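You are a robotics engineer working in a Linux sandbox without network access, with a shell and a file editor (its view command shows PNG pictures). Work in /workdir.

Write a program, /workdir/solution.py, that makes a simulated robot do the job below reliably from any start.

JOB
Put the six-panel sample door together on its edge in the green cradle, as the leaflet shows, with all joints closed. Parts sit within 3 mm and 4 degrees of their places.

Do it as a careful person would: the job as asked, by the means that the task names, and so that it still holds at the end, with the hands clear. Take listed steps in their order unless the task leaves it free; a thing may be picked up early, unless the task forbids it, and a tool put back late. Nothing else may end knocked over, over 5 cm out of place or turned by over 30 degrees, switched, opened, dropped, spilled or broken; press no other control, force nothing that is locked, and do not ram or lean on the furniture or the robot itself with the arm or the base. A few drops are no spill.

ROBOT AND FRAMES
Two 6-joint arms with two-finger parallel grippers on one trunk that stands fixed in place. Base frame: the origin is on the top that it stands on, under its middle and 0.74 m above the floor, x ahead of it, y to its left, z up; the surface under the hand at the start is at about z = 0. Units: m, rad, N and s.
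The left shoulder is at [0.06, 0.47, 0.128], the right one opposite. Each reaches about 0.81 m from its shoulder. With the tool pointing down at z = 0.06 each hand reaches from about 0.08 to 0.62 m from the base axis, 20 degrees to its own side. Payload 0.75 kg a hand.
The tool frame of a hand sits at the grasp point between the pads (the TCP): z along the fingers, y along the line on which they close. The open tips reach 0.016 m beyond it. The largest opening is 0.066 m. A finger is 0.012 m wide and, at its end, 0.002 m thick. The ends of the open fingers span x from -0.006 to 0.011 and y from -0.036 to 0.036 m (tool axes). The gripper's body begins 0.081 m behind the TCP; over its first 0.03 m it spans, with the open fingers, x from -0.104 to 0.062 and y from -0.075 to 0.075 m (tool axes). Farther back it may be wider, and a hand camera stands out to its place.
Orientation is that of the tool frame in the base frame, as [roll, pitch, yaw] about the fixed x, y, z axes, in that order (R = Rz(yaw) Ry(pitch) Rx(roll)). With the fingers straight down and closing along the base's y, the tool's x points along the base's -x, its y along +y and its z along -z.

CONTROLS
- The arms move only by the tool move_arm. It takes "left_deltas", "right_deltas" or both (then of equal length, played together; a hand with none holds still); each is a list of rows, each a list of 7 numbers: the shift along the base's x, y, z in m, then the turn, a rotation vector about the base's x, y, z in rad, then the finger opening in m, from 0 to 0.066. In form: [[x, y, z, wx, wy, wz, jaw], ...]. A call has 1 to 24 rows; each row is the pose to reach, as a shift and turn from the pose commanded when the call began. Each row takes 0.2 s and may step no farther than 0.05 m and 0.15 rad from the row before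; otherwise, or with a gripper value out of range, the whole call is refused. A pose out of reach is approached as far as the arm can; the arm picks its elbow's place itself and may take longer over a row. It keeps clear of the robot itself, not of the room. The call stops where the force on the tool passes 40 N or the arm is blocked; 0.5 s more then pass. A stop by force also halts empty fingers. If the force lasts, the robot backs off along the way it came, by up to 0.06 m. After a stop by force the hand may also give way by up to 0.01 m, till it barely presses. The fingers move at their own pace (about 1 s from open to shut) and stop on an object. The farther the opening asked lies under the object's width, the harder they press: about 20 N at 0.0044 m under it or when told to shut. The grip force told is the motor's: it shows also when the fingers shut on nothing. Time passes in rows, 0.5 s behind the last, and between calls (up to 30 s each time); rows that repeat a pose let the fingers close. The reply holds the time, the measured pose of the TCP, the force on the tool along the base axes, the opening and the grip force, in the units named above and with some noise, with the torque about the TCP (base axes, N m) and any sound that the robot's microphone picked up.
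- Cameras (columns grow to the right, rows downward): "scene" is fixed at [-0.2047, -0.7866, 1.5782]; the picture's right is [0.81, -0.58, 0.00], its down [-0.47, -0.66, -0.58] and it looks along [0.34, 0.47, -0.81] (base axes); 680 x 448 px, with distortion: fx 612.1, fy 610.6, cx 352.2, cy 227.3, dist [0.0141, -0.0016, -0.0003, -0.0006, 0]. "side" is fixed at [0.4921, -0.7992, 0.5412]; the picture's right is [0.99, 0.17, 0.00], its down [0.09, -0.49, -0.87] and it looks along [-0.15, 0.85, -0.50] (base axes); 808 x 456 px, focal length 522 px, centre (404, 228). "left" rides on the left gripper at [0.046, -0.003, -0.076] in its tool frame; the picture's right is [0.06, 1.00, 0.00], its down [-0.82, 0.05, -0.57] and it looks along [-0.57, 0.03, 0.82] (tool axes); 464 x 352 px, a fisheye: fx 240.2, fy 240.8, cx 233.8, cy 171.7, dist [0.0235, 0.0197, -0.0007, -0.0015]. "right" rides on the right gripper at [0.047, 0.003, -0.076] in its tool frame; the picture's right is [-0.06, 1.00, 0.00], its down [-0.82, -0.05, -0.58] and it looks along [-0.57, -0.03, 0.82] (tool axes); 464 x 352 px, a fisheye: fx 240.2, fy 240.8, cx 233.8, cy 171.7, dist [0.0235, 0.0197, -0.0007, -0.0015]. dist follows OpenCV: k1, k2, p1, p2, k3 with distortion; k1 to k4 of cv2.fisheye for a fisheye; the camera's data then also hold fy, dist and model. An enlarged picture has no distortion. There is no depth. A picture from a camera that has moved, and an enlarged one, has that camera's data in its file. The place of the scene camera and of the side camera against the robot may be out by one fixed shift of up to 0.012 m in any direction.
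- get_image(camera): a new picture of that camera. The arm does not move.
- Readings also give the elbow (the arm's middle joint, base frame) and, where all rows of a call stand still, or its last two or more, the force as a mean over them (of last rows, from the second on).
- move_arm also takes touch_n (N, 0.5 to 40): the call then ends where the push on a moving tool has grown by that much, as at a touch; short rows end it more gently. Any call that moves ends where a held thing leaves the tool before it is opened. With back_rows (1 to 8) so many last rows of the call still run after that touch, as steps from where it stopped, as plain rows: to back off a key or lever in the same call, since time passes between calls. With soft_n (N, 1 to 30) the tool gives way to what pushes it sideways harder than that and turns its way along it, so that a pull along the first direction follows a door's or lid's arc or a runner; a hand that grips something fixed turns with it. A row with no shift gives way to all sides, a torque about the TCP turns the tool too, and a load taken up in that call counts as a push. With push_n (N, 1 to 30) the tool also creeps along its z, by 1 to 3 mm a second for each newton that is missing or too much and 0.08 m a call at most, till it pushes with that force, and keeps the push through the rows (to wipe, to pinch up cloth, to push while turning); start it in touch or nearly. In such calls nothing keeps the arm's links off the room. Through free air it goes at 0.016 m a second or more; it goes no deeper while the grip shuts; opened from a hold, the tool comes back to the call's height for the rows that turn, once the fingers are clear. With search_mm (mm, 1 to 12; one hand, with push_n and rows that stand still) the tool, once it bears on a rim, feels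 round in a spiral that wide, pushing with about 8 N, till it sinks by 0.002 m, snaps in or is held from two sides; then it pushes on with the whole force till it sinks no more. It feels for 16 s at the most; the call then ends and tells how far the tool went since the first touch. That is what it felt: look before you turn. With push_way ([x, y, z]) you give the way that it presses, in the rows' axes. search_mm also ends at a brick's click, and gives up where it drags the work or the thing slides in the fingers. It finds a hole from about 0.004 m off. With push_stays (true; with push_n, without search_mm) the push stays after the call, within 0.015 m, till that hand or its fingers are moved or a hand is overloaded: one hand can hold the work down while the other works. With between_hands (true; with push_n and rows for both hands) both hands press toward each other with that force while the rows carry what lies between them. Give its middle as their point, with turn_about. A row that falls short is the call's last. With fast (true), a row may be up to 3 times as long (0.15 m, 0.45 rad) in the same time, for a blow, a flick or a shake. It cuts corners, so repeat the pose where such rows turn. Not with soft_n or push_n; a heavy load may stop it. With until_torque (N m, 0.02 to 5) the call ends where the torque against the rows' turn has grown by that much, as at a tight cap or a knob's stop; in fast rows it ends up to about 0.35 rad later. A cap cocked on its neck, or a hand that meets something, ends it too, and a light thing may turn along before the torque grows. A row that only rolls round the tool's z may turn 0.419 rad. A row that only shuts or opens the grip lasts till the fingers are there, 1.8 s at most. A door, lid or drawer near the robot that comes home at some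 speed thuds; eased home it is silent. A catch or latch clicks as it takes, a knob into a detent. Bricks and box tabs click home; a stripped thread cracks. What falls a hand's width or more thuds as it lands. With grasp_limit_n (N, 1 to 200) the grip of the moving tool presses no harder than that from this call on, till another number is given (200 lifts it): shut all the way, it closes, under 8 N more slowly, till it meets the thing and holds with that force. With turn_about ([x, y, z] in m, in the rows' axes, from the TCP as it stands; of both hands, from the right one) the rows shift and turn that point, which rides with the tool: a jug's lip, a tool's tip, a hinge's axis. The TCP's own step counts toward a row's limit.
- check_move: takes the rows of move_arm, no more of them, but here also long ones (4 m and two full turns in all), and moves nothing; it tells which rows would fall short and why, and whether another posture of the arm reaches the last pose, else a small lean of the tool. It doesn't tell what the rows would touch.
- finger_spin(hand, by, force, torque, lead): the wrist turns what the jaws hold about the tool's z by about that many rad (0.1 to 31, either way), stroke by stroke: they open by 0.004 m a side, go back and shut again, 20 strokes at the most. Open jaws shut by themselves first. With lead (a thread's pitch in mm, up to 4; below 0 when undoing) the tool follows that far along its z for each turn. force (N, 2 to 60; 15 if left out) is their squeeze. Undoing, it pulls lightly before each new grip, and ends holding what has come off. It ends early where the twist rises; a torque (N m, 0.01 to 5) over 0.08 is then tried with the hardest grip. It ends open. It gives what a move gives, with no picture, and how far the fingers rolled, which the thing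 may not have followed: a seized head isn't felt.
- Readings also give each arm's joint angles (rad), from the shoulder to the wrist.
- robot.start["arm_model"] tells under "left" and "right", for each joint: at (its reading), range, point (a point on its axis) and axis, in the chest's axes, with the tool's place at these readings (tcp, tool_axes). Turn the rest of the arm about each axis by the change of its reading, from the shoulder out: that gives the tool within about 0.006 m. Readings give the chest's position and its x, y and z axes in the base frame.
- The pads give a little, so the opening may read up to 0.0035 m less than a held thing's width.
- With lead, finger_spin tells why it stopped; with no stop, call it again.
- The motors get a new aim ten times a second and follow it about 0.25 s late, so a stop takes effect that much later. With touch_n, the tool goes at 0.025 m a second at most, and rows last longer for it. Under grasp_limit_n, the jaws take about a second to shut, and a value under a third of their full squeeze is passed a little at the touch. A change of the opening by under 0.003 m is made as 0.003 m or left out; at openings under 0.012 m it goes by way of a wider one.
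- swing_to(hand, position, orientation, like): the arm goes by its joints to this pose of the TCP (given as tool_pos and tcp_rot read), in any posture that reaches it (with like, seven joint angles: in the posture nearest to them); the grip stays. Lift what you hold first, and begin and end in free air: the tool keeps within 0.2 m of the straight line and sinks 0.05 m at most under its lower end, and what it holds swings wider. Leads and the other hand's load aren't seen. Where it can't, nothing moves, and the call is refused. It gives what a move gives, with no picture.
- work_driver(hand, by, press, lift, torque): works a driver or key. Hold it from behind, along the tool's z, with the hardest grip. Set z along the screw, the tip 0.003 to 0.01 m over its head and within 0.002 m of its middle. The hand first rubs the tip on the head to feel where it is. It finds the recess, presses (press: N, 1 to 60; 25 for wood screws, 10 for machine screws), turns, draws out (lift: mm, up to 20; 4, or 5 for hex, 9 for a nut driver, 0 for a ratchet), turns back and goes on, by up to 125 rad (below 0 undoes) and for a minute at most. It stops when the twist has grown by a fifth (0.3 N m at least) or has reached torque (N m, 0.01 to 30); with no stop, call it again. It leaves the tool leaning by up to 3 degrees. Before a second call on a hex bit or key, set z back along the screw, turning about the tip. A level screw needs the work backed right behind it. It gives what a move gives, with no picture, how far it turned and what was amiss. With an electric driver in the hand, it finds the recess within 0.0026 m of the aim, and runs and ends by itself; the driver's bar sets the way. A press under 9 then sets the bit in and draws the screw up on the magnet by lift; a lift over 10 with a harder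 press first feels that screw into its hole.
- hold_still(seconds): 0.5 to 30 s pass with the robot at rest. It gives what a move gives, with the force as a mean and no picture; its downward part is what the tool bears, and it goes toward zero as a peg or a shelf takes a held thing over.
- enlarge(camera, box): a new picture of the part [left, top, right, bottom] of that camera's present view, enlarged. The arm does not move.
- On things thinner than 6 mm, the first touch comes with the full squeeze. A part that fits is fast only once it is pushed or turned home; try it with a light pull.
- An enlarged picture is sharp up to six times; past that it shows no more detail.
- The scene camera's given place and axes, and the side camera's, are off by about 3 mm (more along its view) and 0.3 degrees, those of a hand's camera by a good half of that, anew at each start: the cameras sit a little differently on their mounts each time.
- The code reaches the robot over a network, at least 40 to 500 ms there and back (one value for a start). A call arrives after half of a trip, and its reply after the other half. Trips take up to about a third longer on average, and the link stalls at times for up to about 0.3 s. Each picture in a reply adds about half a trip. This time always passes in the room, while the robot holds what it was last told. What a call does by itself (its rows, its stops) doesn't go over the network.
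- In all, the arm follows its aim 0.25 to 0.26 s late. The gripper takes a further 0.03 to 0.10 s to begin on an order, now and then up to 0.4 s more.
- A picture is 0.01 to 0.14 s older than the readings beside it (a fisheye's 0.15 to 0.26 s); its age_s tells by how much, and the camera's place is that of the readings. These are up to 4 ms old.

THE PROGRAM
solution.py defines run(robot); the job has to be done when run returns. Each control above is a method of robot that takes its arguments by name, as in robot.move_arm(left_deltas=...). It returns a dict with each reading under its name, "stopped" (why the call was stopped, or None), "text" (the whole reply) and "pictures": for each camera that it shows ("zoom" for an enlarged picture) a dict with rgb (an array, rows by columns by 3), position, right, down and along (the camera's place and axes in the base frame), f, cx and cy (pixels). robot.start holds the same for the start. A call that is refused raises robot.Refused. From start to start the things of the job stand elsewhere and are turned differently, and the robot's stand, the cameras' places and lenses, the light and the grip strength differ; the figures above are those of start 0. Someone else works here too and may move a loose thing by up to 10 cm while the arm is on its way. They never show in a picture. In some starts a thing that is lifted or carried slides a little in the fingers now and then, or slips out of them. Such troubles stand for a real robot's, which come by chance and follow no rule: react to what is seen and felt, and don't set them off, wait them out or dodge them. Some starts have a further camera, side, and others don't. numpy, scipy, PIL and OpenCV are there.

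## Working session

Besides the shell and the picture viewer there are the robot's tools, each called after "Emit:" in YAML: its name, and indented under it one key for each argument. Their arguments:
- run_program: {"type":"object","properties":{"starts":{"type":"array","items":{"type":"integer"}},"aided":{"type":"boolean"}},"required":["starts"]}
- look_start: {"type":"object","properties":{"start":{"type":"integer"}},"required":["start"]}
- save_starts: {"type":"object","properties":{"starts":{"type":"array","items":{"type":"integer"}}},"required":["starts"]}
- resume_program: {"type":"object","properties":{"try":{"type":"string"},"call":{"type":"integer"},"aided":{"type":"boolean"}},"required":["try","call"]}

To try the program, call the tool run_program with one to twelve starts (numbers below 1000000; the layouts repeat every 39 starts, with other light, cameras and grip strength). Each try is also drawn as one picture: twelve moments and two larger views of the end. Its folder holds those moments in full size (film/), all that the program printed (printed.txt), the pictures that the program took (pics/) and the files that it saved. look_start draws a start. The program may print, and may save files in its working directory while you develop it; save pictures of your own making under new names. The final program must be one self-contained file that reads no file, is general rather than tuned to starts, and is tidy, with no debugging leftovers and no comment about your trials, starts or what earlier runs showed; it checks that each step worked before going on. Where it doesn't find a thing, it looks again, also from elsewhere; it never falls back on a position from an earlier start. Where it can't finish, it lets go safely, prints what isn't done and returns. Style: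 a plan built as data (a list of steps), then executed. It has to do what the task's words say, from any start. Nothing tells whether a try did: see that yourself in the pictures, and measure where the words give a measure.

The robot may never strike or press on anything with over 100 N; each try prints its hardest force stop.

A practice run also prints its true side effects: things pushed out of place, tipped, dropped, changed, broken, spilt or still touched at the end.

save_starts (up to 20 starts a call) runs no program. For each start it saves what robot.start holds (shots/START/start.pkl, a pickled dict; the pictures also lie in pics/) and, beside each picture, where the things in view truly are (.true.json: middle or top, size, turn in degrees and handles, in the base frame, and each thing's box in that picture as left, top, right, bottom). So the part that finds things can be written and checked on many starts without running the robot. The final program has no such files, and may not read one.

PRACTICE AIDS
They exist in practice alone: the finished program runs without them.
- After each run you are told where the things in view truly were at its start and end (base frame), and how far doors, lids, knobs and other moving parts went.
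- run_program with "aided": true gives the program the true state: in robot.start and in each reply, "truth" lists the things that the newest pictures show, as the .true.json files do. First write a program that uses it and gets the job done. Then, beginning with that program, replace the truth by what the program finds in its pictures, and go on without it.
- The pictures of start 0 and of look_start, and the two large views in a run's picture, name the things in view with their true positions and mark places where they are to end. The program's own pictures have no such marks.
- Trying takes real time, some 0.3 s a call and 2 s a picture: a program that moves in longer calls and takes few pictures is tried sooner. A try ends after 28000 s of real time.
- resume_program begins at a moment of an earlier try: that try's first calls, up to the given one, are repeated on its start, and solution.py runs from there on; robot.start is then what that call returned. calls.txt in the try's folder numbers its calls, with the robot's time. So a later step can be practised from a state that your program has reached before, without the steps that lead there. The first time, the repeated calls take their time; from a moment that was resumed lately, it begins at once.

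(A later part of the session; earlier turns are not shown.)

```bash
cd /workdir && cat src/90_bench.py src/91_find.py
```

```text
# ---------------------------------------------------------------- getting about and looking

UNSEEN = Boxes.around([block((100, 800), 600, (0, 80)), block((460, 800), 400, (0, 130)),
                       block((520, 800), 400, (0, 270))])       # kept clear of until the table has been seen
DOOR = Boxes.around([block(205, 15, (0, 215))])                 # when it is finished, in the cradle's axes
ALLEYS = Boxes.around([block(240, (-110, 250), (0, 215))])      # before and behind it


class Bench:
    """Both arms, the belief, and the parts that are in the door so far."""

    def __init__(self, robot):
        self.belief = Belief(robot.start)
        self.arms = {hand: Arm(robot, self.belief, hand) for hand in HANDS}
        self.placed = {}
        self.unseen = [UNSEEN]
        self.heading = np.zeros(3)      # of the last push over the table

    @property
    def door(self):
        return self.belief.only("cradle")

    @property
    def held(self):
        return self.belief.held_by("left") or self.belief.held_by("right")

    def loose_parts(self, kind=None):
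        return [thing for thing in self.belief.things
                if thing.kind in PARTS and thing not in self.placed.values() and kind in (None, thing.kind)]

    def goal(self, step):
        """A step's place, shifted as far as the parts that guide it in stand off theirs."""
        goal = self.door.frame @ step.place
        shifts = [np.zeros(3)] * (not step.mates)
        for mate in (self.placed[name] for name in step.mates):
            meant = self.door.frame @ mate.place
            joint = carry(inverse(meant), goal[:3, 3] + step.gates[-1].height * EZ)
            joint = np.clip(joint, mate.shape.low, mate.shape.high)
            shifts.append(carry(mate.frame, joint) - carry(meant, joint))
        return shifted(goal, np.mean(shifts, axis=0) * [1, 1, 0])

    def steady(self):
        """Rails that nothing pushes on stand upright in their places."""
        for thing in self.placed.values():
            if family(thing.kind) == "rail":
                self.belief.put(thing, self.door, thing.place, SEATED["rail"])

    def planner(self, step, part, also=()):
        return Planner(self.belief, part, self.goal(step), np.array([gate.height for gate in step.gates]), also)

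    def space(self, hand, **options):
        return Space(self.belief, hand, also=self.unseen, **options)

    def nearer_hand(self, point):
        return min(HANDS, key=lambda hand: np.linalg.norm(self.belief.chain[hand].shoulder - point))

    def go(self, hand, angles):
        arm = self.arms[hand]
        corners = np.vstack([arm.angles, self.space(hand).route(angles)])
        stopped = arm.follow(np.vstack([np.linspace(a, b, 12)[1:] for a, b in itertools.pairwise(corners)]))
        if stopped:
            raise Trouble(f"the {hand} arm was stopped on its way: {stopped}")

    def go_to(self, hand, tool):
        self.go(hand, self.belief.solve(hand, tool)[0])

    def hover(self, hand, ahead, aside, heights):
        """Brings a hand, pointing down, to the freest of some spots on its own side."""
        side = 1 if hand == "left" else -1
        tools = [pose([x, side * y, z], DOWNWARD) for x, y, z in itertools.product(ahead, aside, heights)]
        angles, strain = self.belief.solve(hand, np.array(tools))
        best = angles[np.argmin(strain - 200 * self.space(hand, other_arm=False).present(angles))]
        if np.abs(best - self.arms[hand].angles).max() > 0.3:
            self.go(hand, best)

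    def park(self, hand):
        """Takes a hand out of the other's way."""
        self.hover(hand, (0.36, 0.42), (0.33, 0.39), (0.2, 0.25))

    def withdraw(self, hand):
        """Draws a hand straight away from what is near it: back, upward or in between."""
        arm, space = self.arms[hand], self.space(hand)

        def merit(goal):
            path = arm.line(goal)
            clearance = space.present(path)
            strain = self.belief.solve(hand, goal)[1]
            return clearance.min() * 10 + clearance[-1] - min(strain, 50) * MM

        ways = unit(np.array([-arm.tool[:3, 2] * back + EZ * (1 - back) for back in (0, 0.4, 0.6, 1)]))
        arm.slide(max((shifted(arm.tool, way * far) for way in ways for far in (0.03, 0.065, 0.11)), key=merit), 0.5,
                  free=False)

    def back_off(self):
        for hand in HANDS:
            if self.space(hand).present(self.arms[hand].angles)[0] < 0.015:
                self.withdraw(hand)

    def face(self, hand, points, way, space=None, **options):
        """Brings a hand's camera to see some points. Tells whether it could."""
        for angles in (space or self.space(hand)).viewpoints(points, way, **options)[:3]:
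            try:
                self.go(hand, angles)
                return True
            except NoWay:
                continue
        return False

    def face_door(self, hand, points, slant=0.25, space=None):
        """Brings a hand's camera before the door, looking at a slant toward the other arm's side."""
        way = self.door.frame[:3, 1] + [0, -slant * np.sign(self.belief.chain[hand].shoulder[1]), -0.45]
        return any(self.face(hand, points, way, space, within=within, far=(0.18, far))
                   for within, far in ((13, 0.32), (25, 0.38), (40, 0.45)))

    def look(self, hand, points=None):
        return self.belief.see(self.arms[hand].picture(points))

    def look_at(self, hand, part):
        """Takes in a new picture, which has to show a part and its loose neighbours where they are believed to be."""
        for thing, share in self.look(hand).items():
            near = np.linalg.norm(gap(self.belief.frame(thing), self.belief.frame(part))[:3]) < 0.15
            if share < (0.45 if thing is part else 0.2 * (near and thing in self.loose_parts())):
                raise Lost(thing)


def near_piece(kind, frame, hand, around=0.0):
    """Corners around a part, or around a stile's end on a hand's side."""
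    corners = SHAPES[kind].corners.copy()
    if kind == "stile":
        side = np.sign(frame[1, 0]) * (1 if hand == "left" else -1)
        corners[:, 0] = side * (0.145 + 0.055 * np.sign(corners[:, 0]))
    return np.maximum(carry(frame, corners + np.sign(corners - corners.mean(0)) * [around, 0, around]), [-9, -9, 0.015])


# ---------------------------------------------------------------- looking for things

# Points of the table and the ways to look at them.
SURVEY = {"left": [((0.40, 0.05), (0.5, -0.6)), ((0.36, 0.10), (-0.25, -0.25)), ((0.17, 0.2), (-0.35, -0.3)),
                   ((0.32, 0.36), (-0.3, 0.35)), ((0.30, 0.45), (0.1, 0.5)), ((0.55, 0.45), (0.6, 0.3)),
                   ((0.53, 0.17), (0.6, 0)), ((0.35, 0.3), (0, -0.6))],
          "right": [((0.40, 0), (0.5, 0.6)), ((0.33, -0.08), (-0.3, 0.25)), ((0.27, -0.33), (-0.3, -0.1)),
                    ((0.5, -0.3), (0.6, -0.1)), ((0.53, -0.1), (0.5, 0.1)), ((0.4, -0.28), (0, 0.6))]}


def take_views(bench, hand, sights, within=8, far=(0.28, 0.36)):
    views = []
    bench.park(other(hand))
    for point, way in sights:
        if bench.face(hand, np.array([[*point, 0][:3]]), [*way, -1], within=within, far=far):
            views.append(View(bench.belief, bench.arms[hand].picture()))
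    return views


def view_spot(bench, spot, sides, far):
    """Views of a spot from some sides, given in degrees from the side of the nearer arm."""
    hand = bench.nearer_hand(spot)
    away = 0.45 * unit((spot - bench.belief.chain[hand].shoulder) * [1, 1, 0])
    return take_views(bench, hand, [(spot, (turn(side * DEG * EZ) @ away)[:2]) for side in sides], 13, far)


def track_down(bench, search):
    """Takes a close look at wood that nothing accounts for, until no part is lacking."""
    for wood, kinds in MADE_OF.items():
        for spot in Outlines(bench.belief, search.views, wood).spots() if bench.belief.lacking(kinds) else []:
            if bench.belief.lacking(kinds):
                search.views += view_spot(bench, spot, (-100, 0, 100), (0.2, 0.3))
                search.review()
                search.stray(wood, spot)


def survey(bench):
    """Looks the whole table over for whatever is lacking, twice if need be."""
    belief = bench.belief
    for _ in range(2):
        aside = belief.random.normal(0, 0.03, 2) * bool(belief.things)
        search = Search(belief, [view for hand in HANDS for view in take_views(
            bench, hand, [(point + aside, way) for point, way in SURVEY[hand]])])
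        if not (belief.count("cradle") or search.cradle()):
            continue
        if bench.placed:
            search.review()
            search.rests()
        else:
            search.first_pass()
            for spot in Outlines(belief, search.views, OAK).spots()[:len(belief.lacking()) + 2]:
                search.views += view_spot(bench, spot, (-45, 45), (0.26, 0.34))
            search.second_pass()
        track_down(bench, search)
        if not belief.lacking():
            break
    if belief.lacking(["cradle", "leaflet"]):
        raise Trouble("not found: " + ", ".join(belief.lacking()))
    bench.unseen = []


def find_in_door(bench, step):
    """Looks for a step's part anywhere on its way into the door."""
    goal, top, views = bench.goal(step), step.gates[0].height, []
    for hand, slant in itertools.product(HANDS, (0.1, 0.7)):
        points = near_piece(step.kind, goal, hand)
        bench.park(other(hand))
        if bench.face_door(hand, np.vstack([points, points + top * EZ]), slant):
            views.append(View(bench.belief, bench.arms[hand].picture()))
    rises = np.arange(0, top + 0.006, 0.006)
    search = Search(bench.belief, views, [(step.kind, shifted(goal, rise * EZ)) for rise in rises])
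    search.review()
    return search.stray(SHAPES[step.kind].material[0], goal[:3, 3] + top / 3 * EZ)


def find_in_hand(bench, part):
    """Looks with both cameras how a part sits in the fingers, however far it has slid. Tells whether that is clear."""
    belief, hand = bench.belief, part.holder

    def face_part():
        tool, corners = belief.tool(hand), carry(belief.frame(part), part.shape.corners)
        across = tool[:3, 1] * np.sign(tool[:3, 1] @ (tool[:3, 3] - belief.chain[other(hand)].shoulder))
        return bench.face(other(hand), corners, across, within=35, far=(0.22, 0.32))

    if not face_part():
        bench.withdraw(hand)
        bench.park(other(hand))
        bench.hover(hand, (0.24, 0.3), (0.04, 0.1), (0.2, 0.26))
        if not face_part():
            return False
    views = [View(belief, bench.arms[viewer].picture()) for viewer in (other(hand), hand)]
    bare, tool = belief.copy(), belief.tool(hand)
    bare.remove(bare.held_by(hand))
    part.frame = inverse(tool) @ Search(bare, views).slid(part.kind, belief.frame(part), tool @ pose(PAD))
    belief.loosen_grip(part, 5, 8)
    return min([belief.see(view.picture).get(part, 1) for view in views]) > 0.55


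def relocate(bench, step, part):
    """Looks for a part that is not where it was: there, in the door, nearby, and at last anywhere."""
    if part.holder:
        if find_in_hand(bench, part):
            return
        put_down(bench, part)
    belief, spot = bench.belief, part.frame[:3, 3] * [1, 1, 0]
    bench.back_off()
    belief.remove(part)
    for hand, arm in bench.arms.items():
        if arm.jaw < WIDE and not belief.held_by(hand):
            arm.set_jaw(WIDE)
    bench.unseen = [Boxes.around([block(130, 130, (0, 80))]).at(pose(spot))]
    at_door = part.kind == step.kind and np.linalg.norm((spot - bench.goal(step)[:3, 3])[:2]) < 0.04
    if not (at_door and find_in_door(bench, step)):
        search = Search(belief, view_spot(bench, spot, (-110, 0, 110), (0.3, 0.4)), [(part.kind, part.frame)])
        search.review()
        track_down(bench, search)
    if belief.lacking():
        survey(bench)
    bench.unseen = []


def stripes(bench, part, axis, side):
    """The greatest step in brightness across one side of a part; None if that side cannot be seen."""
    hand, length = bench.nearer_hand(part.frame[:3, 3]), np.eye(3)[2 - axis]
    middle = side * part.shape.high[axis] * np.eye(3)[axis]
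    if part.kind == "stile":        # between its mortises
        middle += BAY_X * MM * EX * np.sign(part.frame[1, 0] * bench.belief.chain[hand].shoulder[1])
    patch = middle + (np.linspace(-25, 25, 25)[:, None, None] * length + np.linspace(-7, 7, 15)[:, None] * EY) * MM
    points = carry(part.frame, patch).reshape(-1, 3)
    outward = side * part.frame[:3, axis]
    bench.park(other(hand))
    if outward[2] < -0.5 or not bench.face(hand, points[::31], -outward - EZ, within=12, far=(0.15, 0.22)):
        return None
    bench.look_at(hand, part)
    picture = bench.arms[hand].picture(points)
    local = carry(inverse(bench.belief.camera(hand)) @ part.frame, patch)
    profile = np.log(picture.colours(picture.project(local)).mean((0, 2)))
    steps = profile[2:] - profile[:-2]
    return np.abs(steps - np.median(steps)).max()


def find_groove(bench, part):
    """Makes sure on which side a part has its groove, if it has only one. Tells whether that is known."""
    if part.kind in ALIKE and not part.groove_seen:
        axis, unclear = (2 if part.kind == "stile" else 0), 0.11
        here = stripes(bench, part, axis, 1) or unclear
        there = here < 2 * unclear and (stripes(bench, part, axis, -1) or unclear)
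        if there > here:
            bench.belief.turn_over(part, spin(EY, 180))
        part.groove_seen = there != here
    return part.groove_seen or part.kind not in ALIKE
```

```bash
cd /workdir && cat src/92_take.py src/93_fit.py src/95_job.py
```

```text
# ---------------------------------------------------------------- taking parts

def is_hemmed_in(bench, step, part):
    """Whether a loose part is in the door's way, or would be hard to take with the door standing beside it."""
    door = DOOR.at(bench.door.frame)
    room = part.shape.boxes.at(part.frame).clearance(door, 0.1)[0]
    beside = room < 0.1 and abs(carry(inverse(bench.door.frame), part.frame[:3, 3])[0]) < 0.22
    return room < 0 or beside and bench.planner(step, part, [door]).easiest_pick(part.frame).cost > 6


def choose_part(bench, step):
    """The part for a step that is hemmed in, or else the easiest to fit, and how to take it."""
    for _ in range(5):
        best, chosen, parts = Choice(np.inf), None, bench.loose_parts(step.kind)
        parts = [part for part in parts if is_hemmed_in(bench, step, part)] or parts
        for part in parts:
            if find_groove(bench, part):
                planner = bench.planner(step, part)
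                for hand in HANDS:
                    choice = planner.choose(hand, planner.picks(hand, part.frame), best)
                    if choice is not best:
                        best, chosen = choice, part
        if chosen:
            return chosen, best
        if not shove_any(bench, step, parts):
            break
    raise Trouble(f"no {step.kind} lies so that it can be taken and fitted")


def make_room(bench, step):
    """Moves parts into the open that the door would hem in, while they can still be taken."""
    for _ in range(6):
        parts = [part for part in bench.loose_parts() if part.kind != step.kind and is_hemmed_in(bench, step, part)]
        if not parts:
            return
        choice = bench.planner(step, parts[0]).easiest_pick(parts[0].frame)
        if choice.hand:
            pick(bench, parts[0], choice)
            put_down(bench, parts[0])
        elif not shove_any(bench, step, parts):
            return


def shove_any(bench, step, parts):
    """Pushes one of some parts toward a better spot and looks where it has got to. Tells whether it could."""
    push, part = min(((bench.planner(step, part).shove(bench.heading), part) for part in parts),
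                     key=lambda pair: pair[0].cost, default=(Shove(np.inf), None))
    if push.hand:
        shove(bench, part, push)
        relocate(bench, step, part)
    return bool(push.hand)


def shove(bench, part, push):
    """Pushes a part over the table with the fingertips."""
    arm = bench.arms[push.hand]
    bench.park(other(push.hand))
    bench.go_to(push.hand, shifted(part.frame @ push.tool, BACK * EZ))
    bench.look_at(push.hand, part)
    arm.set_jaw(0)
    start = part.frame @ push.tool
    arm.slide(shifted(start, 0.02 * EZ))
    arm.settle(shifted(start, 0.02 * EZ), spread(2, 3), pose(TIP))
    arm.slide(start, 0.3, free=False)
    arm.slide(shifted(start, (push.slack + push.far) * push.way), 0.2, free=False)
    arm.slide(shifted(arm.tool, 0.06 * EZ - 0.01 * push.way), free=False)
    part.frame, bench.heading = shifted(part.frame, push.far * push.way), push.way


def straddle(bench, hand, part, tool):
    """For jaws hardly wider than a part: one finger eases it along, so that the other comes down just beside it."""
    def leaning(way, out, degrees):
        tip = carry(tool, TIP) + way * WIDE / 2
        return pose(tip + out * way) @ spin(unit(np.cross(EZ, way)), degrees) @ pose(-tip) @ tool

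    def room(way):
        angles, strain = bench.belief.solve(hand, leaning(way, 4 * MM, 11))
        return bench.space(hand, without=[part]).present(angles)[0] - min(strain, 50) * MM

    way = max(tool[:3, 1], -tool[:3, 1], key=room)
    for up, out, degrees, pace in ((20, 4, 11, 0.4), (0, 4, 11, 0.2), (0, -2.5, 11, 0.06), (0, -5, 0, 0.12)):
        bench.arms[hand].slide(shifted(leaning(way, out * MM, degrees), up * MM * EZ), pace, free=False)
    part.frame = shifted(part.frame, -4 * MM * way)
    bench.belief.loosen_thing(part, spread((2, 2, 0.3), (0.5, 0.5, 2)))


def grasp(bench, hand, part, grip):
    """Closes in on a part by sight and shuts the jaws on it."""
    arm, belief = bench.arms[hand], bench.belief

    def target(back):
        return drawn_back(belief.frame(part) @ grip.frame, back)

    arm.set_jaw(WIDE)
    bench.go_to(hand, target(BACK + 0.02))
    belief.loosen_thing(part, spread((2.5, 2.5, 0.3), (0.5, 0.5, 1)))
    bench.look_at(hand, part)
    arm.set_jaw(grip.width + JAW_ROOM)
    try:
        arm.slide(target(0.028), 0.6)
        bench.look_at(hand, part)
        arm.settle(target(0.024), spread(2, 1.5), pose(PAD))
        if is_tight(grip.width):
            straddle(bench, hand, part, target(0))
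        else:
            arm.slide(target(0), 0.3, free=False)
        bench.look_at(hand, part)
        if np.linalg.norm(gap(target(0), arm.tool)[:3]) > 6 * MM:
            raise Lost(part)
        arm.settle(target(0), spread(1.5, 1.5), pose(PAD), tries=2)
        arm.set_jaw(0)
        if abs(arm.opening - grip.width) > 3.5 * MM:
            raise Lost(part)
    except Lost:
        arm.set_jaw(grip.width + JAW_ROOM)
        arm.slide(drawn_back(arm.tool, BACK + 0.02), free=False)
        raise
    belief.note_grasp(part, hand)


def let_go(bench, hand):
    arm = bench.arms[hand]
    arm.set_jaw(arm.opening + JAW_ROOM)
    bench.withdraw(hand)


def check_held(bench, part):
    """Sees how far a part has slid in the fingers."""
    bench.belief.loosen_grip(part, 1, 2)
    if bench.look(part.holder).get(part, 1) < 0.5:
        raise Lost(part)


def pick(bench, part, choice):
    arm = bench.arms[choice.hand]
    bench.park(other(choice.hand))
    grasp(bench, choice.hand, part, choice.grip)
    bench.heading = np.zeros(3)
    for _ in range(5):
        if stopped := arm.slide(shifted(arm.tool, BACK * EZ), free=False):
            raise Trouble(f"the {part.kind} cannot be lifted: {stopped}")
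        if bench.space(choice.hand).present(arm.angles)[0] > 4 * MM:
            break
    check_held(bench, part)


def hand_over(bench, part, choice):
    giver, taker = part.holder, other(part.holder)
    bench.park(taker)
    bench.go_to(giver, choice.meeting @ inverse(part.frame))
    check_held(bench, part)
    grasp(bench, taker, part, choice.next_grip)
    let_go(bench, giver)
    check_held(bench, part)
    bench.park(giver)


def bring_to_hand(bench, step, part):
    """Hands a part over until it is held so that it can be fitted. Failing that, lays it down to be taken anew."""
    for _ in range(4):
        choice = bench.planner(step, part).choose(part.holder, present_grip(part), Choice(np.inf), AS_HELD)
        if choice.hand is None:
            break
        if choice.meeting is None:
            return
        hand_over(bench, part, choice)
    put_down(bench, part)
    raise Trouble(f"the {step.name} is not held so that it can be fitted")


def free_spot(bench, part):
    """A pose on the table that a held part can be brought to: if possible in the open, and lying square."""
    hand, belief, random, count = part.holder, bench.belief, bench.belief.random, 9000
    frames = resting_poses(random, part.kind, random.uniform([0.15, -0.5], [0.65, 0.5], (count, 2)))
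    tilts = random.normal(0, 0.4, (count, 3)) * [1, 1, 0] * (random.random((count, 1)) < 0.4)
    frames[:, :3, :3] = Rotation.from_rotvec(tilts).as_matrix() @ frames[:, :3, :3]
    frames[:, 2, 3] = np.abs(frames[:, 2, :3]) @ part.shape.high + MM
    angles, strain = belief.solve(hand, frames @ inverse(part.frame))
    frames, angles, tilts, strain = (values[np.isfinite(strain)] for values in (frames, angles, tilts, strain))
    others = surroundings(belief, [thing for thing in belief.things if thing is not part])
    room = bench.space(hand, other_arm=False).clearance(angles, belief.opening[hand] + JAW_ROOM)
    boxes = part.shape.boxes.at(frames)
    costs = (strain + tightness(room, 2 * MM) + tightness(boxes.clearance(others), 0.02) - 60 * boxes.clearance(others)
             + 50 * frames[:, 2, 3] + 30 * np.linalg.norm(tilts, axis=1)
             + 10 * (boxes.clearance(ALLEYS.at(bench.door.frame)) < 0))
    if costs.min(initial=np.inf) == np.inf:
        raise Trouble(f"there is no free spot for the {part.kind}")
    return frames[costs.argmin()]


def put_down(bench, part):
    """Lays a held part on a free spot of the table."""
    hand, spot = part.holder, free_spot(bench, part)
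    bench.park(other(hand))
    bench.go_to(hand, shifted(spot, BACK * EZ) @ inverse(part.frame))
    bench.belief.loosen_grip(part, 1, 2)
    bench.look(hand)
    bench.arms[hand].slide(spot @ inverse(part.frame), 0.2, free=False)
    bench.belief.hand_to(part, None)
    let_go(bench, hand)
    part.frame = levelled(part.shape, part.frame)
    bench.belief.loosen_thing(part, spread((2, 2, 1), 2))


# ---------------------------------------------------------------- fitting parts

# How far a part that is down in its place may lie off it.
SEATED = {"stile": spread((0.3, 0.3, 0.25), (0.6, 0.06, 0.1)), "rail": spread((0.5, 0.8, 0.3), (0.7, 0.3, 1)),
          "muntin": spread((0.6, 0.8, 0.4), (2, 0.4, 0.6)), "panel": spread((1, 0.8, 0.8), (1, 0.6, 0.6))}


class Aim:
    """Learns from hits and misses by how much the pictures mislead and the arm drifts along the door's x and y."""
    ERRORS = np.linspace(-4, 4, 41) * MM

    def __init__(self):
        odds = np.exp(-0.5 * (self.ERRORS / (0.9 * MM)) ** 2) + 0.02
        self.odds, self.drift = np.outer(odds, odds), np.zeros(2)

    def chances(self, gates, axis, offsets, blur):
        """For each error along an axis, the chance of passing some gates with these seen offsets."""
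        play = min(gate.play[axis] for gate in gates)
        return ndtr((play - np.abs(offsets[:, None] - self.ERRORS)) / blur)

    def best(self, gates):
        x, y = (self.chances(gates, axis, self.ERRORS, 0.7 * MM) for axis in (0, 1))
        chances = x @ self.odds @ y.T
        return self.ERRORS[list(np.unravel_index(chances.argmax(), chances.shape))] - self.drift

    def note(self, gate, before, after, passed):
        """Takes in the offsets seen before and after a stroke."""
        offsets = before if passed else (before + after) / 2
        chances = np.outer(*(self.chances([gate], axis, offsets[:, axis], 0.5 * MM).min(0) for axis in (0, 1)))
        self.odds *= chances + 0.01 if passed else 1 - 0.8 * chances
        if not passed:
            self.drift = np.clip(0.6 * self.drift + 0.4 * (after - before)[:, :2].mean(0), -1.6 * MM, 1.6 * MM)


class Fitting:
    """Lowers a held part into the door while the other hand's camera watches."""

    def __init__(self, bench, step, part):
        self.bench, self.belief, self.step, self.part = bench, bench.belief, step, part
        self.hand, self.watcher, self.arm = part.holder, other(part.holder), bench.arms[part.holder]
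        self.turned = bench.planner(step, part).best_fits(self.hand, present_grip(part), AS_HELD)[1][0]
        self.axes, self.top = bench.door.frame[:3, :3], step.gates[0].height
        self.aim = Aim()

    def tool_at(self, rise, aside=(0, 0), tilt=0.0):
        goal = moved(self.bench.goal(self.step), np.r_[self.axes @ [*aside, rise], tilt * self.axes[:, 1]])
        return goal @ self.turned @ inverse(self.part.frame)

    def headroom(self):
        """How far above the door the arm can hold the part."""
        heights = np.linspace(AS_HELD.above, PLANNED.above, 5)
        strain = self.belief.solve(self.hand, np.array([self.tool_at(self.top + height) for height in heights]))[1]
        return heights[np.isfinite(strain)].max(initial=heights[0])

    def offsets(self):
        """How far both lower corners of the part are from their goals, in the door's axes."""
        goal = self.bench.goal(self.step)
        corners = goal[:3, 3] + [[-1, 0, -1], [1, 0, -1]] * self.part.shape.high @ self.axes.T
        return (carry(self.belief.frame(self.part) @ inverse(goal @ self.turned), corners) - corners) @ self.axes

    def gates_ahead(self):
        height = self.offsets()[:, 2].max()
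        return [gate for gate in self.step.gates if gate.height <= height + 2.5 * MM]

    def lowest(self):
        """How far down the hand can go with the part as it sits in the fingers now."""
        grip = present_grip(self.part)
        planner = self.bench.planner(self.step, self.part)
        return planner.fits(self.hand, self.turned @ grip.frame, grip.width, AS_HELD)[1][0]

    def joints(self):
        """Points around where the part meets the door, as far as the watcher can see that."""
        points = near_piece(self.part.kind, self.bench.goal(self.step), self.watcher, 0.012)
        points = points[np.argsort(points[:, 2])[:4]]
        return np.vstack([points + (self.top + 0.025) * EZ, points + (self.step.gates[-1].height + 0.002) * EZ])

    def observe(self):
        piece = near_piece(self.part.kind, self.belief.frame(self.part), self.watcher)
        support = self.bench.look(self.watcher, np.vstack([piece, self.joints()])).get(self.part, 1)
        self.bench.look(self.hand)
        return support

    def press_to(self, rise, aside, pace):
        """Moves the part where it may touch the door, and sees what has come of it."""
        self.arm.slide(self.tool_at(rise, aside), pace, free=False)
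        self.belief.loosen_grip(self.part, 0.7, 2.5)
        for thing in self.bench.placed.values():
            if family(thing.kind) == "rail":
                foot = shifted(self.bench.door.frame @ thing.place, -SHOULDER * MM * EZ)
                self.belief.loosen_thing(thing, spread((0.15, 0.1, 0.05), (0.3, 0.3, 0.1)), foot)
        self.observe()

    def lift_clear(self, height):
        """Raises the part out of the door, whose rails then stand upright again."""
        self.arm.slide(shifted(self.arm.tool, max(self.top + height - self.offsets()[:, 2].min(), 0) * EZ), 0.2, free=False)
        self.belief.loosen_grip(self.part, 0.7, 2.5)
        self.bench.steady()

    def approach(self):
        bench = self.bench
        bench.park(self.watcher)
        bench.go_to(self.hand, self.tool_at(self.top + self.headroom()))
        check_held(bench, self.part)
        tools = np.array([self.tool_at(rise) for rise in (self.top, min(self.lowest(), self.top))])
        postures = self.belief.solve(self.hand, tools)[0]
        later = self.belief.copy()
        later.angles[self.hand] = postures[0]
        space = Space(later, self.watcher)
        space.avoid(self.hand, np.vstack([self.arm.angles, postures]))
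        head_on = abs(self.belief.camera(self.hand)[:3, 2] @ self.axes[:, 1]) > 0.6
        bench.face_door(self.watcher, self.joints(), 1.1 if head_on else 0.25, space)
        self.belief.loosen_grip(self.part, 1.5, 2)
        self.observe()
        self.arm.slide(self.tool_at(self.top + 0.01))
        if self.observe() < 0.45:
            self.lift_clear(self.headroom())
            raise Lost(self.part)

    def toe_in(self, gate, aside):
        """Dips one end past a gate and eases the rail on that side away with it, so that the other end is free."""
        for rise, along, dip in ((5.5, -0.8, 3), (0, -0.8, 3), (0, 2.3, 3), (-3.5, 2, 0)):
            self.arm.slide(self.tool_at(gate.height + rise * MM, aside + [gate.lead * along * MM, 0],
                                        gate.lead * dip * MM / self.part.shape.high[0]), 0.06, free=False)

    def stroke(self, gates):
        """Lines the part up above some gates and lowers it past them. Tells whether it got through."""
        rise, half, aside = gates[0].height + 0.003, self.part.shape.high, self.aim.best(gates)
        if self.offsets()[:, 2].min() < rise - 0.002:
            self.press_to(rise + 0.002, aside, 0.2)
        within = np.clip(0.5 * np.min([gate.play for gate in gates], axis=0), 0.8 * MM, 1.2 * MM)
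        within = np.r_[within[::-1], 2 * MM, np.minimum(1.1 * MM / half[[0, 2, 0]], 0.02)]
        focus = inverse(self.tool_at(0)) @ pose(self.bench.goal(self.step)[:3, 3] - half[2] * EZ)
        self.arm.settle(self.tool_at(rise, aside), within, focus)
        before = self.offsets()
        if gates[0].lead:
            self.toe_in(gates[0], aside)
        self.press_to(gates[-1].height - 0.0065, aside, 0.06)
        ahead = [gate.height for gate in self.gates_ahead()]
        for gate in gates:
            self.aim.note(gate, before, self.offsets(), gate.height not in ahead)
            if gate.height in ahead:
                return False
        self.aim.drift *= 0.5
        return True

    def thread(self):
        """Works the part past all gates. After every second miss it starts anew, for it may be wedged."""
        misses = 0
        while ahead := self.gates_ahead():
            if misses == 8 or self.lowest() == np.inf:
                self.lift_clear(self.headroom())
                raise Trouble(f"the {self.step.name} does not go in")
            if not self.stroke([gate for gate in ahead if gate.height > ahead[0].height - 0.008]):
                misses += 1
                if misses % 2 == 0:
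                    self.lift_clear(0.006)
                    self.observe()

    def run(self):
        self.approach()
        self.thread()
        aside = np.clip(self.offsets()[:, :2].mean(0), -MM, MM)
        self.press_to(min(self.lowest(), self.offsets()[:, 2].min()) or -0.004, aside, 0.15)
        self.belief.hand_to(self.part, None)
        let_go(self.bench, self.hand)
        self.part.place = self.step.place @ self.turned
        self.bench.park(self.hand)


def is_seated(bench, part, watcher):
    """Looks whether a part is down in its place; from other spots too, if a picture leaves doubt."""
    def piece(hand, around=0.0):
        return near_piece(part.kind, bench.door.frame @ part.place, hand, around)

    def seen_down(hand):
        bench.belief.put(part, bench.door, shifted(part.place, 3 * MM * EZ), spread((0.7, 0.5, 4), (0.7, 1.2, 0.5)))
        support = bench.look(hand, piece(hand, 0.005)).get(part, 0)
        return support > 0.55 and np.abs(near_piece(part.kind, part.frame, hand) - piece(hand))[:, 2].max() < 2 * MM

    bench.steady()
    for hand in [watcher, other(watcher)][:1 + (part.kind == "stile")]:
        for attempt in range(hand != watcher, 4):
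            if attempt:
                bench.park(other(hand))
                bench.face_door(hand, piece(hand, 0.005))
            if seen_down(hand):
                break
        else:
            return False
    return True


# ---------------------------------------------------------------- the job

def lying_in_place(bench, step):
    """A loose part that has come to lie in a step's place, if there is one."""
    for part, turned in itertools.product(bench.loose_parts(step.kind), alike(step.kind)):
        off = carry(part.frame, part.shape.corners) - carry(bench.door.frame @ step.place @ turned, part.shape.corners)
        if not part.holder and np.abs(off).max() < 2.5 * MM:
            part.place = step.place @ turned
            return part
    return None


def advance(bench, step):
    """One go at a step, from whatever state it is in."""
    if bench.belief.lacking(["leaflet"]) or not bench.loose_parts(step.kind):
        survey(bench)
    part = lying_in_place(bench, step)
    if part is None:
        if bench.held and bench.held.kind != step.kind:
            put_down(bench, bench.held)
        part = bench.held
        if part is None:
            if step.makes_room:
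                make_room(bench, step)
            part, choice = choose_part(bench, step)
            pick(bench, part, choice)
        bring_to_hand(bench, step, part)
        fitting = Fitting(bench, step, part)
        fitting.run()
        if not is_seated(bench, part, fitting.watcher):
            raise Lost(part)
    bench.belief.tie(part, bench.door, part.place, SEATED[family(part.kind)])
    bench.placed[step.name] = part


def start_afresh(bench, step):
    """Lays down what is held and looks anew for the parts that a step can use."""
    if bench.held:
        put_down(bench, bench.held)
    for part in bench.loose_parts(step.kind):
        if part in bench.belief.things:
            relocate(bench, step, part)


def carry_out(bench, step, goes=12):
    """Works on a step until its part is seen in its place."""
    trouble, setbacks = None, 0
    for _ in range(goes):
        try:
            if isinstance(trouble, Lost):
                relocate(bench, step, trouble.part)
            elif trouble:
                bench.back_off()
                setbacks += 1
                if setbacks % 2 == 0 or bench.held and not find_in_hand(bench, bench.held):
                    start_afresh(bench, step)
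            return advance(bench, step)
        except Trouble as caught:
            trouble = caught
            print(f"{step.name}: {trouble}")
    raise trouble


def check_door(bench):
    """Looks whether every part still shows in its place, with each hand's camera on its own half."""
    support = dict.fromkeys(bench.placed.values(), 0.0)
    for hand, _ in itertools.product(HANDS * 2, range(2)):
        if min(support.values()) < 0.5:
            points = [carry(part.frame, part.shape.corners) for part, share in support.items() if share < 0.5]
            points = min(points, key=lambda corners: np.linalg.norm(corners.mean(0) - bench.belief.chain[hand].shoulder))
            bench.park(other(hand))
            bench.face_door(hand, points)
            for part, share in bench.look(hand).items():
                if part in support:
                    support[part] = max(support[part], share)
    return [name for name, part in bench.placed.items() if support[part] < 0.5]


def clear_away(bench):
    """Lays down what is held and takes both hands off the work."""
    for _ in range(3):
        try:
            bench.back_off()
            if bench.held:
                put_down(bench, bench.held)
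            for hand in HANDS:
                bench.park(hand)
            return
        except Trouble as trouble:
            print(trouble)


def run(robot):
    bench, doubtful = Bench(robot), []
    try:
        for step in PLAN:
            carry_out(bench, step)
        doubtful = check_door(bench)
    except Trouble as trouble:
        print(f"Giving up: {trouble}")
    finally:
        clear_away(bench)
    undone = [step.name for step in PLAN if step.name not in bench.placed] + doubtful
    print("Not seen in place: " + ", ".join(undone) if undone else "The door is together.")
```

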